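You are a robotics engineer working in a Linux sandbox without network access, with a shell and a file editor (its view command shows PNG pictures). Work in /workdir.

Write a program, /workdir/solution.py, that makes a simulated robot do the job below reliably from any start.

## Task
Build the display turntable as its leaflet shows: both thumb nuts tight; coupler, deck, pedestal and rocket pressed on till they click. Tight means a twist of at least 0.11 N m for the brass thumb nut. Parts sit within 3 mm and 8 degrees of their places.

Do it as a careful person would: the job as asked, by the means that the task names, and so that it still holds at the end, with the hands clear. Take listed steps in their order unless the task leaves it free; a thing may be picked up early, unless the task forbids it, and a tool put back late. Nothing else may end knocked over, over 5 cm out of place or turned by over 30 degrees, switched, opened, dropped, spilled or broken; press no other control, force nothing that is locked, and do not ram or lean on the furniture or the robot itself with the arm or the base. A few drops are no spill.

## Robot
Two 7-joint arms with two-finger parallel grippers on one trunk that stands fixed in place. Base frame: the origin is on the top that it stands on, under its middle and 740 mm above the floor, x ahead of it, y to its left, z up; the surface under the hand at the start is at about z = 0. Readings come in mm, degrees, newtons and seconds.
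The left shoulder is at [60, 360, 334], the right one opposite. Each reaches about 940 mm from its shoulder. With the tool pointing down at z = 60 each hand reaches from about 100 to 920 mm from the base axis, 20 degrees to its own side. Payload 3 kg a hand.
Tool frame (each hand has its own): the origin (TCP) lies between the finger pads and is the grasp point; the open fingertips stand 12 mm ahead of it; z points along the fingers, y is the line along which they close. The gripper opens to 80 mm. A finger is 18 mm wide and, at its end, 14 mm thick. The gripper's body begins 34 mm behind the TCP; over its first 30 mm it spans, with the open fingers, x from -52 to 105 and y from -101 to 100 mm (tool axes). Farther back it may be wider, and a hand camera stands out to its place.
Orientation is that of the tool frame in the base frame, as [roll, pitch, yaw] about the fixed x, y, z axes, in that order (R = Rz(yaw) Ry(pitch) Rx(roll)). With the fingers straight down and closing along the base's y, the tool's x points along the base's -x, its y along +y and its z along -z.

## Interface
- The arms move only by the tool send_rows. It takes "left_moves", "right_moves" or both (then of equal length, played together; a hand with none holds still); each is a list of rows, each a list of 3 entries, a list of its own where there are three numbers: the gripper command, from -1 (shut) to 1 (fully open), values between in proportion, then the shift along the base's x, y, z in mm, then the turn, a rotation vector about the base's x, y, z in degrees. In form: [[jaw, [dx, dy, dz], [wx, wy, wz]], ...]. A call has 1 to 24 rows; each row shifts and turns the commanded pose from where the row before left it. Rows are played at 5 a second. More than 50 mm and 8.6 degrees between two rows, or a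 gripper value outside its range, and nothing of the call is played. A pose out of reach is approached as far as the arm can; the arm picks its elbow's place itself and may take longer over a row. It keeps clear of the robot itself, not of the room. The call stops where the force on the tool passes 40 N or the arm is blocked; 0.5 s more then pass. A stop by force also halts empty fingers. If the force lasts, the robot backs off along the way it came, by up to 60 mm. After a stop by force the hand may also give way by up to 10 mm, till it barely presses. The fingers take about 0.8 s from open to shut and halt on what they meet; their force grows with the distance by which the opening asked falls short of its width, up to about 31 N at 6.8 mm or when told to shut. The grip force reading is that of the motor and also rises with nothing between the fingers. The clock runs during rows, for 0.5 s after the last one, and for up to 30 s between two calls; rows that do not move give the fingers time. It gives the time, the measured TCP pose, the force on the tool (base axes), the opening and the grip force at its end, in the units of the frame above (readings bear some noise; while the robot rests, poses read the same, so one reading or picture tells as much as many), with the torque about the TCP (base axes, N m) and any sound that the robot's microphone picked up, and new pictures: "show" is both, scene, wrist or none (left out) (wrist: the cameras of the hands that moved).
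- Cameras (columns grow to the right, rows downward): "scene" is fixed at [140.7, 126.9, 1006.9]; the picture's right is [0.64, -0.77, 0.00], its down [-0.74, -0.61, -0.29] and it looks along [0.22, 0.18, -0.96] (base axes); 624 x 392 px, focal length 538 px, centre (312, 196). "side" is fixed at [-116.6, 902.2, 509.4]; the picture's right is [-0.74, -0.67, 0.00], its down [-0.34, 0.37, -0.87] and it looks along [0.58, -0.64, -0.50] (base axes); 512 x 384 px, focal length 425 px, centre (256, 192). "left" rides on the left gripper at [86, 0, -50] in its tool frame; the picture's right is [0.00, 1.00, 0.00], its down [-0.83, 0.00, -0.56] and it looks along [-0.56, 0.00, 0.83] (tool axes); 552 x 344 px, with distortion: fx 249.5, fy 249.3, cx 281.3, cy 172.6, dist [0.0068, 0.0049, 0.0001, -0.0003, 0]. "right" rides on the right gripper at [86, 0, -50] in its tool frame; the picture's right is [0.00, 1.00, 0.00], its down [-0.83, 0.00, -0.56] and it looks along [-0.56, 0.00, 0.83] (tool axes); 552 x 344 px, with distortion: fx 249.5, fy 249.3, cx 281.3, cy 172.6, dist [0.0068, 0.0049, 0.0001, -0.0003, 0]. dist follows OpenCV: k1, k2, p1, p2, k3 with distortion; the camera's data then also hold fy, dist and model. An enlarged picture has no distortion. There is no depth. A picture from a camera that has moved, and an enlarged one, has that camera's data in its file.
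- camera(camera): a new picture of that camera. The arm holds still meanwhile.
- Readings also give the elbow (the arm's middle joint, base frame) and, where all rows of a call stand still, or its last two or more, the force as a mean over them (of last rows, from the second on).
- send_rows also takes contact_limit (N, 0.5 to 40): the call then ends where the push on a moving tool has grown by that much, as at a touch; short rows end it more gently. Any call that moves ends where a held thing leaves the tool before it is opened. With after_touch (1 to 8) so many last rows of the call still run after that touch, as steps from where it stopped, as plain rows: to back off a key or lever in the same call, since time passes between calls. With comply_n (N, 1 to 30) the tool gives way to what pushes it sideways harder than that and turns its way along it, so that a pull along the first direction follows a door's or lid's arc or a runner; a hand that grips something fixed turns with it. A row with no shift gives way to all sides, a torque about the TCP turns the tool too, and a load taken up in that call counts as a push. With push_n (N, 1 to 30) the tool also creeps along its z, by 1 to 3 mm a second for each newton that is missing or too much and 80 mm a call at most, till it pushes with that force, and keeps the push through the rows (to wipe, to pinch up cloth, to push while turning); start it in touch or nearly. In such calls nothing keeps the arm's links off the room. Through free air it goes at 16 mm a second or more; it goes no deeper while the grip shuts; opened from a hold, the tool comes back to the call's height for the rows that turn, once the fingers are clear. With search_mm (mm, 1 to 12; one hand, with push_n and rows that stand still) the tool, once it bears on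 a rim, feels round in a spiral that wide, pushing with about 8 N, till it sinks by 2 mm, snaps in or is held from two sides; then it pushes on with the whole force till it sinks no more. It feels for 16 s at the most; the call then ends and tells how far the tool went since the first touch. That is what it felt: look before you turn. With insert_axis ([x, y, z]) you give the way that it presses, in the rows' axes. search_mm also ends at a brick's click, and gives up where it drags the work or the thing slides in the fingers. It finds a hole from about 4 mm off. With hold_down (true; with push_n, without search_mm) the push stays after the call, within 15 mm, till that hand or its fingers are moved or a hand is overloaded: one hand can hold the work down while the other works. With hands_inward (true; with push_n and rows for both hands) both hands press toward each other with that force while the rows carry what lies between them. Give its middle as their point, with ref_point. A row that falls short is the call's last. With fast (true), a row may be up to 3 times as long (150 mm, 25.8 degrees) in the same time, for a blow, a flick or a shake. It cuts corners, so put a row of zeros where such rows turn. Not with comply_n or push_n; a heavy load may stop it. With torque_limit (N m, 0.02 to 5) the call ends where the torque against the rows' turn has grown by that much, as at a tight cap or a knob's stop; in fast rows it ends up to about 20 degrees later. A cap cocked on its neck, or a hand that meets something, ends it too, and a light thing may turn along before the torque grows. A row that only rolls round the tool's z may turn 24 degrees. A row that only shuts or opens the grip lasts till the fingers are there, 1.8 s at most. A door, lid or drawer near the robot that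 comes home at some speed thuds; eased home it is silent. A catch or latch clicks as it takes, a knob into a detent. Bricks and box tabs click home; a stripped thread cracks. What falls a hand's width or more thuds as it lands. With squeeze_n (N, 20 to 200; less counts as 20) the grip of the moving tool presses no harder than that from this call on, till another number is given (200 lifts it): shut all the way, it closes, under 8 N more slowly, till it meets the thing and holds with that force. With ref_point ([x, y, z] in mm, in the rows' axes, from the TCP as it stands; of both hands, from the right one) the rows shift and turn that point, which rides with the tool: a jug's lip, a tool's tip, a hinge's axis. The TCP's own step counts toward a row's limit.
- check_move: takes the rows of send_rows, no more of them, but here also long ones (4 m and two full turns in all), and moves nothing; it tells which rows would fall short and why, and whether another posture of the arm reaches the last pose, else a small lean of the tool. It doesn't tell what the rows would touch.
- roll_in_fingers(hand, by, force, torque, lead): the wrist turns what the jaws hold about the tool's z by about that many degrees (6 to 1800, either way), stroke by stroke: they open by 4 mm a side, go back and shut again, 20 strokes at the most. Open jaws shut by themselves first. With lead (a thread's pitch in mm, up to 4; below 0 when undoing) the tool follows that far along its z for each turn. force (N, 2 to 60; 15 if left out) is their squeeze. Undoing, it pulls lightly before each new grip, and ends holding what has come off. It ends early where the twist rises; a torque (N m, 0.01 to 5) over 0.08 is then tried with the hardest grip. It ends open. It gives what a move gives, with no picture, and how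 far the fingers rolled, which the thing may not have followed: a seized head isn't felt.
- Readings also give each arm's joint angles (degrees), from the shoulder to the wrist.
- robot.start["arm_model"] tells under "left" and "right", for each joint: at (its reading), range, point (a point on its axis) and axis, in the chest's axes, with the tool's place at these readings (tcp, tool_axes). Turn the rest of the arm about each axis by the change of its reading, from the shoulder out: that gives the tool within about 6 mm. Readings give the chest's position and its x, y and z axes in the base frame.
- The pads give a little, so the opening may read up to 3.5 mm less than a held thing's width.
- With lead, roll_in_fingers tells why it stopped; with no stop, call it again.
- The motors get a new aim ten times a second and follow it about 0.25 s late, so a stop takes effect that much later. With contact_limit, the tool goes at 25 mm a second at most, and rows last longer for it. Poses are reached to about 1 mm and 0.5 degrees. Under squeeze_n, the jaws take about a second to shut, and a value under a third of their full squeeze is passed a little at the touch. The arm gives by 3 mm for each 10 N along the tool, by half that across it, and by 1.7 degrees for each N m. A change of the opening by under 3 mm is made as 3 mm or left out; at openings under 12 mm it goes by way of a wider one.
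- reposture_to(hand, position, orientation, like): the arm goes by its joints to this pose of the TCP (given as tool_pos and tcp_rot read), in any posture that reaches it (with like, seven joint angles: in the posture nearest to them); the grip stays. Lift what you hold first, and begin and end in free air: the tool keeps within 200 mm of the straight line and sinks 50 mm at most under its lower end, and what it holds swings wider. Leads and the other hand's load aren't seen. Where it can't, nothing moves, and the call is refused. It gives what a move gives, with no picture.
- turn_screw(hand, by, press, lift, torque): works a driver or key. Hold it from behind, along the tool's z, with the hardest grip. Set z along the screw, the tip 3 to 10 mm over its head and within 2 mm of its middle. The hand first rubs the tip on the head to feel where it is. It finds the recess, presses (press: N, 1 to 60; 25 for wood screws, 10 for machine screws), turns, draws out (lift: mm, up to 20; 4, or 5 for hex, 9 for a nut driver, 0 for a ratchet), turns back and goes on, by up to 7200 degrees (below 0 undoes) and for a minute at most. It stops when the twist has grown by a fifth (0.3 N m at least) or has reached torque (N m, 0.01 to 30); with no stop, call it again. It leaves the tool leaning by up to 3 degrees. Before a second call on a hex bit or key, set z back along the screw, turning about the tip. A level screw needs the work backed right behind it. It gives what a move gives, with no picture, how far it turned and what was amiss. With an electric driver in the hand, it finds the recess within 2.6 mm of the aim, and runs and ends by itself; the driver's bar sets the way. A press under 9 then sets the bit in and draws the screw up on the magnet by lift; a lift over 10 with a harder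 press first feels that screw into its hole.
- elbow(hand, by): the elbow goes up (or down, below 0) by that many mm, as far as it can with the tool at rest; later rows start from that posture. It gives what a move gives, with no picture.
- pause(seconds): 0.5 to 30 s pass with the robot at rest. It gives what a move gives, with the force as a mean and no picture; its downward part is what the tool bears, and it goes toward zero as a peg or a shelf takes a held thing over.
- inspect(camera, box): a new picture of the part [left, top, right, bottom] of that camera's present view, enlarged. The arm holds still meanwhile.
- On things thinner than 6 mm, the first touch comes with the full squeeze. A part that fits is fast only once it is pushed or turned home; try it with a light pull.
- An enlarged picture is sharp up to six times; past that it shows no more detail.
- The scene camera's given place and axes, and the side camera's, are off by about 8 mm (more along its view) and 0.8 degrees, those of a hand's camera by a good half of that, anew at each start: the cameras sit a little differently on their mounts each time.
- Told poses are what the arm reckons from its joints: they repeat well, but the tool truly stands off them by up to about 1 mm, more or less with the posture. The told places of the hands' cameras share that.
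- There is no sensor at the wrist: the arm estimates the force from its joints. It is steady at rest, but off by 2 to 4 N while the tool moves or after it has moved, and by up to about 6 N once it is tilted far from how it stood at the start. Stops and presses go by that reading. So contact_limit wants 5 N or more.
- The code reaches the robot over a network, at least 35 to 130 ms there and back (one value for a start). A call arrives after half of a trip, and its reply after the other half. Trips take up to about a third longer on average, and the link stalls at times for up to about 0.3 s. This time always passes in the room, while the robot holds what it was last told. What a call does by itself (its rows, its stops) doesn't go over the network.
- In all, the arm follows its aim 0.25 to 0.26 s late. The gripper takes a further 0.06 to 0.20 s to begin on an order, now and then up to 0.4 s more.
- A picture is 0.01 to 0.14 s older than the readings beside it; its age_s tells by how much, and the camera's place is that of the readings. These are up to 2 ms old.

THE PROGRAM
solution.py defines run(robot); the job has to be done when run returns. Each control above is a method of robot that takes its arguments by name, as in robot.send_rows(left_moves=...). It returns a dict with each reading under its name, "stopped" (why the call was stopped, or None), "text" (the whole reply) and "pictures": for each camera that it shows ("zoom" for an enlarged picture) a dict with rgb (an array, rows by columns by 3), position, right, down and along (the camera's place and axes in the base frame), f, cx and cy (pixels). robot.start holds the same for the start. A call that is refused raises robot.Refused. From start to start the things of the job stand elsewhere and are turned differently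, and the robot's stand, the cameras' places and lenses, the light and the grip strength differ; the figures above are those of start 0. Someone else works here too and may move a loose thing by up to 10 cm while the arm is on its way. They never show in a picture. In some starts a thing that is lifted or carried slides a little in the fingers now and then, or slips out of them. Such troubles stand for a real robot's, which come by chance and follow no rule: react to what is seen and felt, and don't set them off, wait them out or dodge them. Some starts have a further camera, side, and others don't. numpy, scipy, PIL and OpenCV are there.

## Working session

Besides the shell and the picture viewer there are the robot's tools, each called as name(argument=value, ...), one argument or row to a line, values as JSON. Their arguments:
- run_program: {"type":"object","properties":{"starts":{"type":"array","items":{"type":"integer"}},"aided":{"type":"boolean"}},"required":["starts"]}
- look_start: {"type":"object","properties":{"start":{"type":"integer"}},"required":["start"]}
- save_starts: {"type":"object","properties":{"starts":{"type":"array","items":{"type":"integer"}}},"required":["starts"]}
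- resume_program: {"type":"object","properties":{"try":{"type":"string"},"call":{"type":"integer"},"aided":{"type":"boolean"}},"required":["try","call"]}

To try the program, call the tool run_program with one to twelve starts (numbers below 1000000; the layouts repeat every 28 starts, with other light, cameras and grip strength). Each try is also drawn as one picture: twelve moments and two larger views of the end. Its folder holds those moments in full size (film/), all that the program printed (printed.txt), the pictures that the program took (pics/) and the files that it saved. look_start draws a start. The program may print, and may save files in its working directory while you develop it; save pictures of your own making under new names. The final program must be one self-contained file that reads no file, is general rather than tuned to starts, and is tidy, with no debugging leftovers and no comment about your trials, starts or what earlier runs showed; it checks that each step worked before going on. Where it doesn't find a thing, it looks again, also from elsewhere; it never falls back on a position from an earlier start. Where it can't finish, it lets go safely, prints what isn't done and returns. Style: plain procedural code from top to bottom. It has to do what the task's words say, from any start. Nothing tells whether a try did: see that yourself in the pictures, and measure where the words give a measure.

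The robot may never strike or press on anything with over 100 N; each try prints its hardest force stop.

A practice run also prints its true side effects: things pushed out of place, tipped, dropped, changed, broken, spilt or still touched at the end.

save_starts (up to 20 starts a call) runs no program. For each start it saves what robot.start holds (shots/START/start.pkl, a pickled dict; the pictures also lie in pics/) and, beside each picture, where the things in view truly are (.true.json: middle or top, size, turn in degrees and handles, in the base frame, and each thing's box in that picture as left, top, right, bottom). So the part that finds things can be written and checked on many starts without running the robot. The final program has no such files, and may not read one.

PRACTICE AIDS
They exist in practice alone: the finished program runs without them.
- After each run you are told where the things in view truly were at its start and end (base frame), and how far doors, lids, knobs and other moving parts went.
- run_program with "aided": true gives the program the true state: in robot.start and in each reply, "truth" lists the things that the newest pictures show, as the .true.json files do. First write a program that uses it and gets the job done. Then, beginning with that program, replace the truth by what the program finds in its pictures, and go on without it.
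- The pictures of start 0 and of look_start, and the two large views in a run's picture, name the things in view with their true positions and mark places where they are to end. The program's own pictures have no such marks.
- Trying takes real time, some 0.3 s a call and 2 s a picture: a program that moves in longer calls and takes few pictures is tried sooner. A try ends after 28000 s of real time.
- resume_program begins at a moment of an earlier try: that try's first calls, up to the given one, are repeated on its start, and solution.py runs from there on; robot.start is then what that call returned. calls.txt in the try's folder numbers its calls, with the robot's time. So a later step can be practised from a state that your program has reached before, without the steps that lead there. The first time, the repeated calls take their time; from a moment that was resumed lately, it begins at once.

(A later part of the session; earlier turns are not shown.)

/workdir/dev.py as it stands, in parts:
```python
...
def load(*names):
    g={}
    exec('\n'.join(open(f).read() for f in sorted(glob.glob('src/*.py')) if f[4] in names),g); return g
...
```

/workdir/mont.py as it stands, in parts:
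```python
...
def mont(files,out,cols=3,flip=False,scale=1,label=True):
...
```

View /workdir/runs/028_start26/film.png

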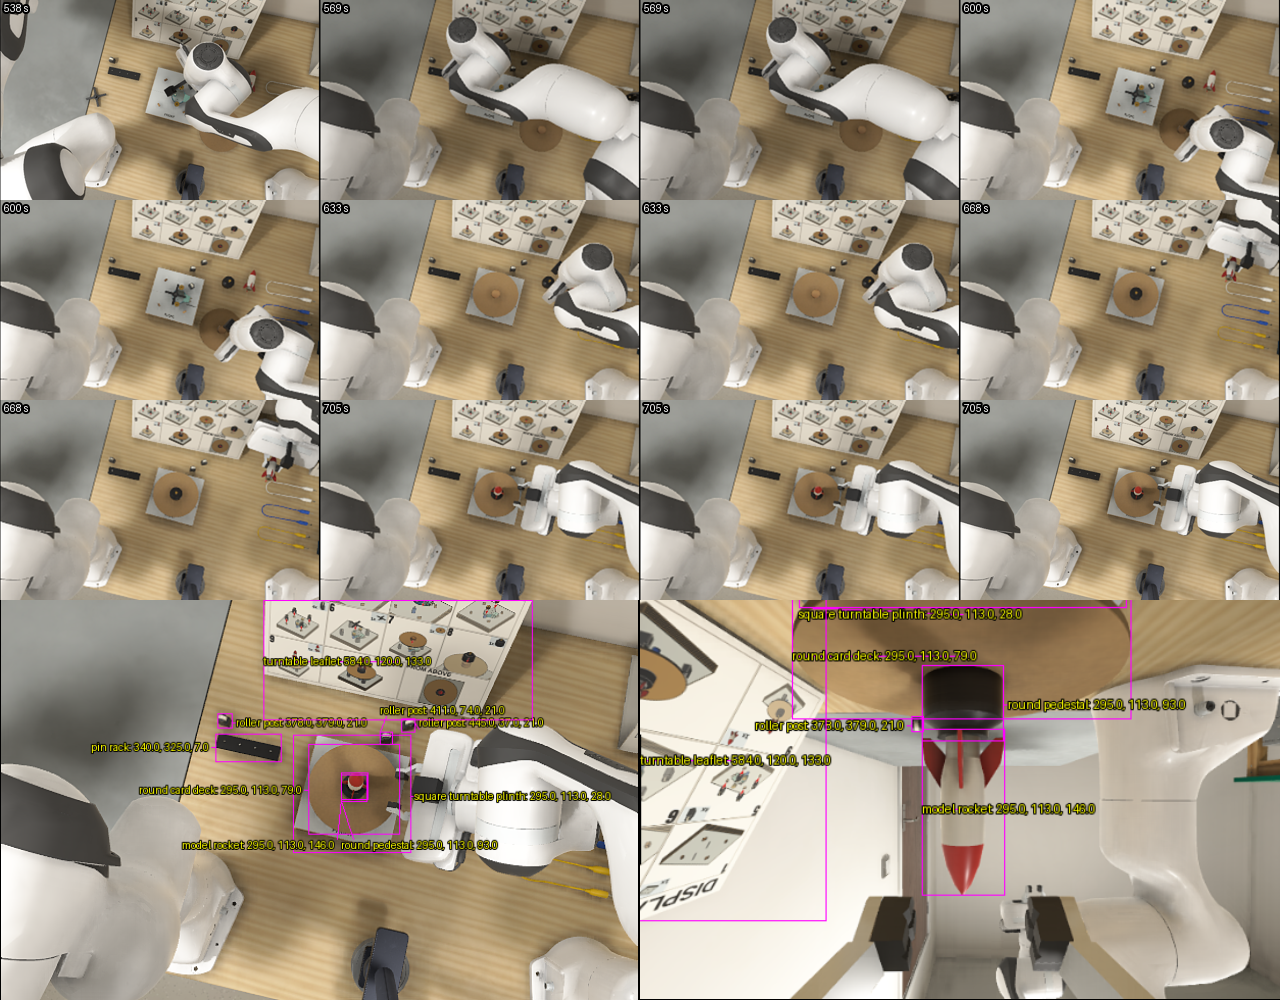

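```bash
cd /workdir && python -c "
from dev import *; from mont import mont
ims=[]
for r in ['runs/032_start34','runs/032_start42']:
    D=pickle.load(open(r+'/L.pkl','rb'))
    for n in ('plinth','finger'):
        p=[p for p in D['L'] if p['name']==n][-1]; ims.append(p['rgb'][:,:,::-1])
mont(ims,'v/a.png',2,True)
"
```

```text
(no output)
```

View /workdir/v/a.png

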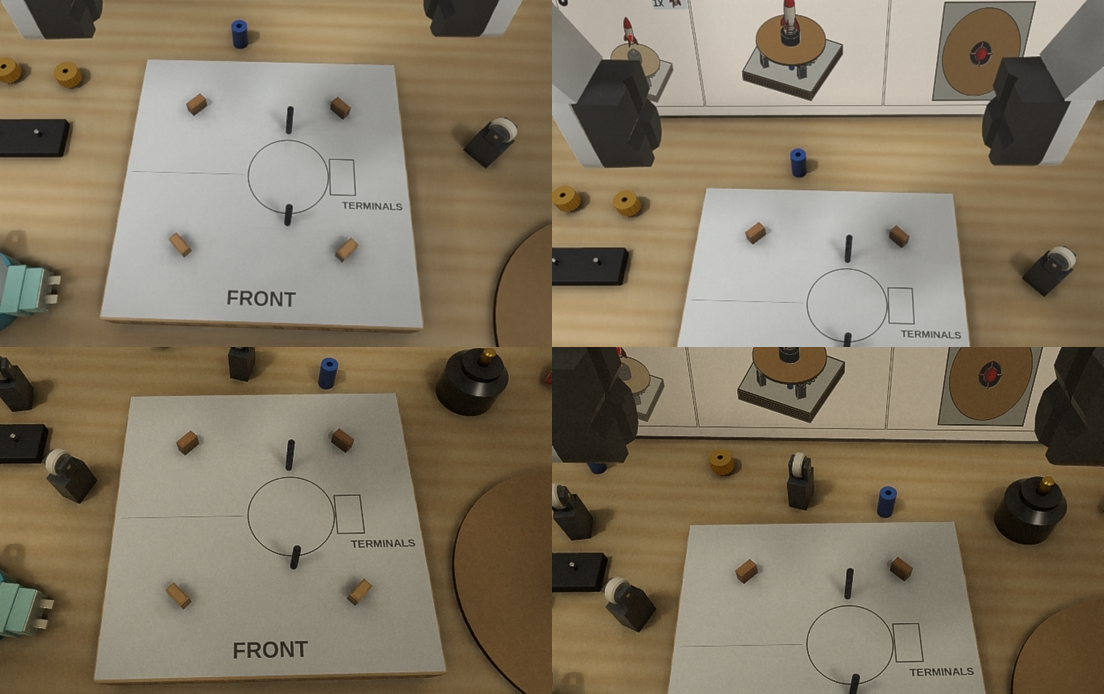

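```bash
cd /workdir && df -h . | tail -1; du -sh runs; cat v/plan_a.txt v/plan_b.txt; grep -h "roll" runs/0{18,19,20}_start26/log.txt | cut -c1-260 | head -20
```

```text
/dev/vda        252G  2.6G   79G   4% /
895M	runs
8 38s spa:16 spa:34 mot:49f nut:10[96 r4 c74] nut:64f[96 r4 c93] pos:42p5>p5 pos:25 pos:61>f pos:112p55(S p55 l0):36 cou:55f dec:30 ped:36 roc:19p5(S p5 l102):21>p102
11 62s spa:41 spa:73f>f mot:58>f nut:92p-15(S p55 l20):53[96 r5 c101] nut:52>f[96 r5 c117] pos:86p-15>f>p-15 pos:18 pos:47 pos:80p10f>f>p10 cou:68p45(S p45 l0):76 dec:54 ped:58 roc:51
14 35s spa:12 spa:28 mot:62f nut:15[96 r4 c73] nut:NOGRASP@330,310[96 r4 c85] pos:48f pos:33 pos:110p-10f>p-10 pos:58p5>p5 cou:59p40(S p40 l0):49 dec:27 ped:33 roc:57>p102
15 48s spa:43 spa:22 mot:61f nut:130p30f(S p30 l0):42[96 r4 c118] nut:25[96 r4 c82] pos:41 pos:50>f pos:31 pos:48 cou:72p55(S p55 l0):35 dec:37 ped:68 roc:23>p102
20 30s spa:13 spa:34 mot:50f nut:NOGRASP@389,296[96 r4 c73] nut:32[96 r4 c94] pos:60p-5>p-5 pos:22 pos:45>f pos:36 cou:73p55(S p55 l0):24 dec:33 ped:38 roc:22>p102
22 29s spa:NOGRASP@501,212 spa:61f mot:51f nut:13[96 r4 c72] nut:34[96 r4 c93] pos:NOGRASP@160,313 pos:22 pos:70p-10>f>p-10 pos:35 cou:24 dec:38 ped:34 roc:22>p102
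25 33s spa:24 spa:72f>f mot:57>f nut:21[96 r4 c82] nut:58>f[96 r4 c129] pos:49f pos:20 pos:53p15>p15 pos:47>f cou:37 dec:63f ped:45 roc:44
3 38s spa:50f spa:53>f mot:140p-20f>f>p-20 nut:23[96 r4 c83] nut:62>f[96 r4 c125] pos:48 pos:24 pos:86p-10f>f>p-10 pos:84>f cou:65f dec:46 ped:45 roc:NOGRASP@573,-50
4 60s spa:36 spa:72f>f mot:78p-5f>f>p-5 nut:35[96 r4 c92] nut:53>f[96 r4 c121] pos:45p5>p5 pos:36 pos:62p-10>f>p-10 pos:36p-20(S p-20 l0):51>f cou:67p50(S p50 l0):57 dec:62 ped:79 roc:21>p102
5 48s spa:86p35(S p35 l0):35 spa:38 mot:55f nut:39f[120 r3 c71] nut:31[120 r3 c88] pos:44f pos:40 pos:45>f pos:55p5>p5 cou:71p50(S p50 l0):22 dec:43 ped:33 roc:37p-5>p97
10 44s spa:16 spa:29 mot:71p45(S p45 l0):56f nut:38f[120 r3 c70] nut:28[120 r3 c88] pos:14 pos:45f pos:53p5>f>p5 pos:65f cou:67p50(S p50 l0):39 dec:24 ped:48 roc:NOGRASP@634,-134
12 43s spa:33 spa:47>f mot:51>f nut:28[96 r4 c89] nut:56>f[96 r4 c120] pos:26 pos:42f pos:55p5>f>p5 pos:81p10>f>p10 cou:38 dec:56p35(S p35 l0):64 ped:46 roc:20>p102
13 44s spa:46f spa:31 mot:52f nut:9[120 r3 c70] nut:26[120 r3 c88] pos:10 pos:18 pos:90p-5f>f>p-5 pos:102p-5f>p-5 cou:64p45(S p45 l0):49 dec:24 ped:31 roc:25>p102
16 60s spa:39f spa:29 mot:65p40(S p40 l0):98p10f>p10 nut:14[120 r3 c70] nut:34[120 r3 c88] pos:13 pos:17 pos:46>f pos:37 cou:67p45(S p45 l0):43 dec:24 ped:12(S p-0 l0):31 roc:15(S p-0 l102):27>p102
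17 50s spa:56 spa:53>f mot:62>f nut:38[96 r5 c102] nut:63>f[96 r5 c113] pos:59 pos:31 pos:49>f pos:70p-5>f>p-5 cou:81>f dec:90p30>p30 ped:93p30>p30 roc:22>p102
18 42s spa:14 spa:33 mot:69p40(S p40 l0):39 nut:17[120 r3 c71] nut:60f[120 r3 c88] pos:44f pos:25 pos:97p-5f>f>p-5 pos:33 cou:66p45(S p45 l0):22 dec:39 ped:61 roc:49p-5>p97
19 54s spa:34 spa:44>f mot:95p-10f>f>p-10 nut:142p50(S p50 l0):54[120 r3 c89] nut:58>f[96 r4 c115] pos:51f pos:24 pos:58p10>f>p10 pos:80p-10>f>p-10 cou:89f dec:88f ped:69 roc:5(S p-0 l102):26>p102
21 45s spa:19 spa:57f mot:52f nut:70p45(S p45 l0):48f[120 r3 c70] nut:27[120 r3 c88] pos:100p15>p15 pos:14 pos:66p15>p15 pos:28 cou:72p55(S p55 l0):20 dec:24 ped:37 roc:27>p102
23 36s spa:11 spa:35 mot:47f nut:9[120 r3 c70] nut:85p35(S p35 l0):49[120 r3 c88] pos:17 pos:68p-10f>p-10 pos:56p10>p10 pos:26 cou:47f dec:24 ped:31 roc:NOGRASP@448,75
24 30s spa:28 spa:28 mot:152p-20f>p-20 nut:10[120 r3 c70] nut:76p45(S p45 l0):51[120 r3 c88] pos:13 pos:33 pos:46>f pos:45 cou:47f dec:24 ped:33 roc:23>p102
roll [324.4 106.4  66.7] [-179.2, 1.5, -90.7] F[0.4, 0.8, 0.0] M[0.14, 0.04, 0.07] w27.9 g0.1 t204.6 | fingers rolled: 720.0; strokes: 6
roll [324.3 104.4  64.4] [-178.9, 1.2, -91.4] F[-1.4, 0.3, 0.4] M[0.12, 0.09, 0.07] w27.9 g0.0 t254.4 | fingers rolled: 720.0; strokes: 6
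roll [325.2 102.1  62. ] [-178.5, 1.1, -92.0] F[-0.5, 0.4, -0.4] M[0.03, 0.03, -0.01] w28.1 g0.1 t304.1 | fingers rolled: 720.0; strokes: 6
roll [325.2 102.   61.9] [179.4, -2.1, 41.3] F[0.2, 0.4, 0.1] M[0.04, 0.18, -0.13] w28.1 g0.1 t357.9 | fingers rolled: 218.0; strokes: 7; stopped: the twist at the wrist rose to the torque asked for STOP the twist at the wrist rose to the torque asked for
roll 0.12 [325.2 102.   61.7] [-179.7, -2.0, 13.4] F[0.0, 0.0, 0.0] M[-0.05, -0.02, 0.01] w27.9 g0.1 t370.6 | fingers rolled: 22.0; strokes: 2; stopped: the twist at the wrist rose to the torque asked for STOP the twist at the wrist rose to the torque asked fo
roll 0.16 [324.9 101.8  62. ] [-178.2, -0.8, -46.6] F[-1.1, 0.1, 0.5] M[0.05, -0.02, 0.15] w28.1 g0.1 t378.5 | fingers rolled: 60.0; strokes: 1
roll 0.16 [324.8 101.6  61.9] [-178.2, 1.2, -106.8] F[0.4, 0.9, -0.5] M[-0.01, 0.35, 0.05] w28.1 g0.0 t386.5 | fingers rolled: 60.0; strokes: 1
roll 0.2 [324.7 101.7  61.7] [179.9, 2.2, -166.7] F[0.3, 0.0, -0.1] M[0.12, 0.11, -0.12] w28.1 g0.0 t394.1 | fingers rolled: 60.0; strokes: 1
roll 0.25 [325.2 101.5  61.7] [178.4, 0.7, 133.4] F[-0.5, 0.2, -0.9] M[0.18, 0.12, -0.09] w28.1 g0.1 t400.6 | fingers rolled: 60.0; strokes: 1
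roll 0.32 [325.6 101.2  61.4] [178.6, 0.7, 134.1] F[-1.0, 0.0, 0.2] M[0.29, 0.1, 0.1] w28.1 g0.0 t414.6 | fingers rolled: 60.0; strokes: 2
roll 0.45 [325.6 101.2  61.3] [178.8, 1.0, 135.5] F[-0.9, -1.4, 1.8] M[0.15, 0.02, 0.13] w28.1 g0.1 t428.2 | fingers rolled: 60.0; strokes: 2
```

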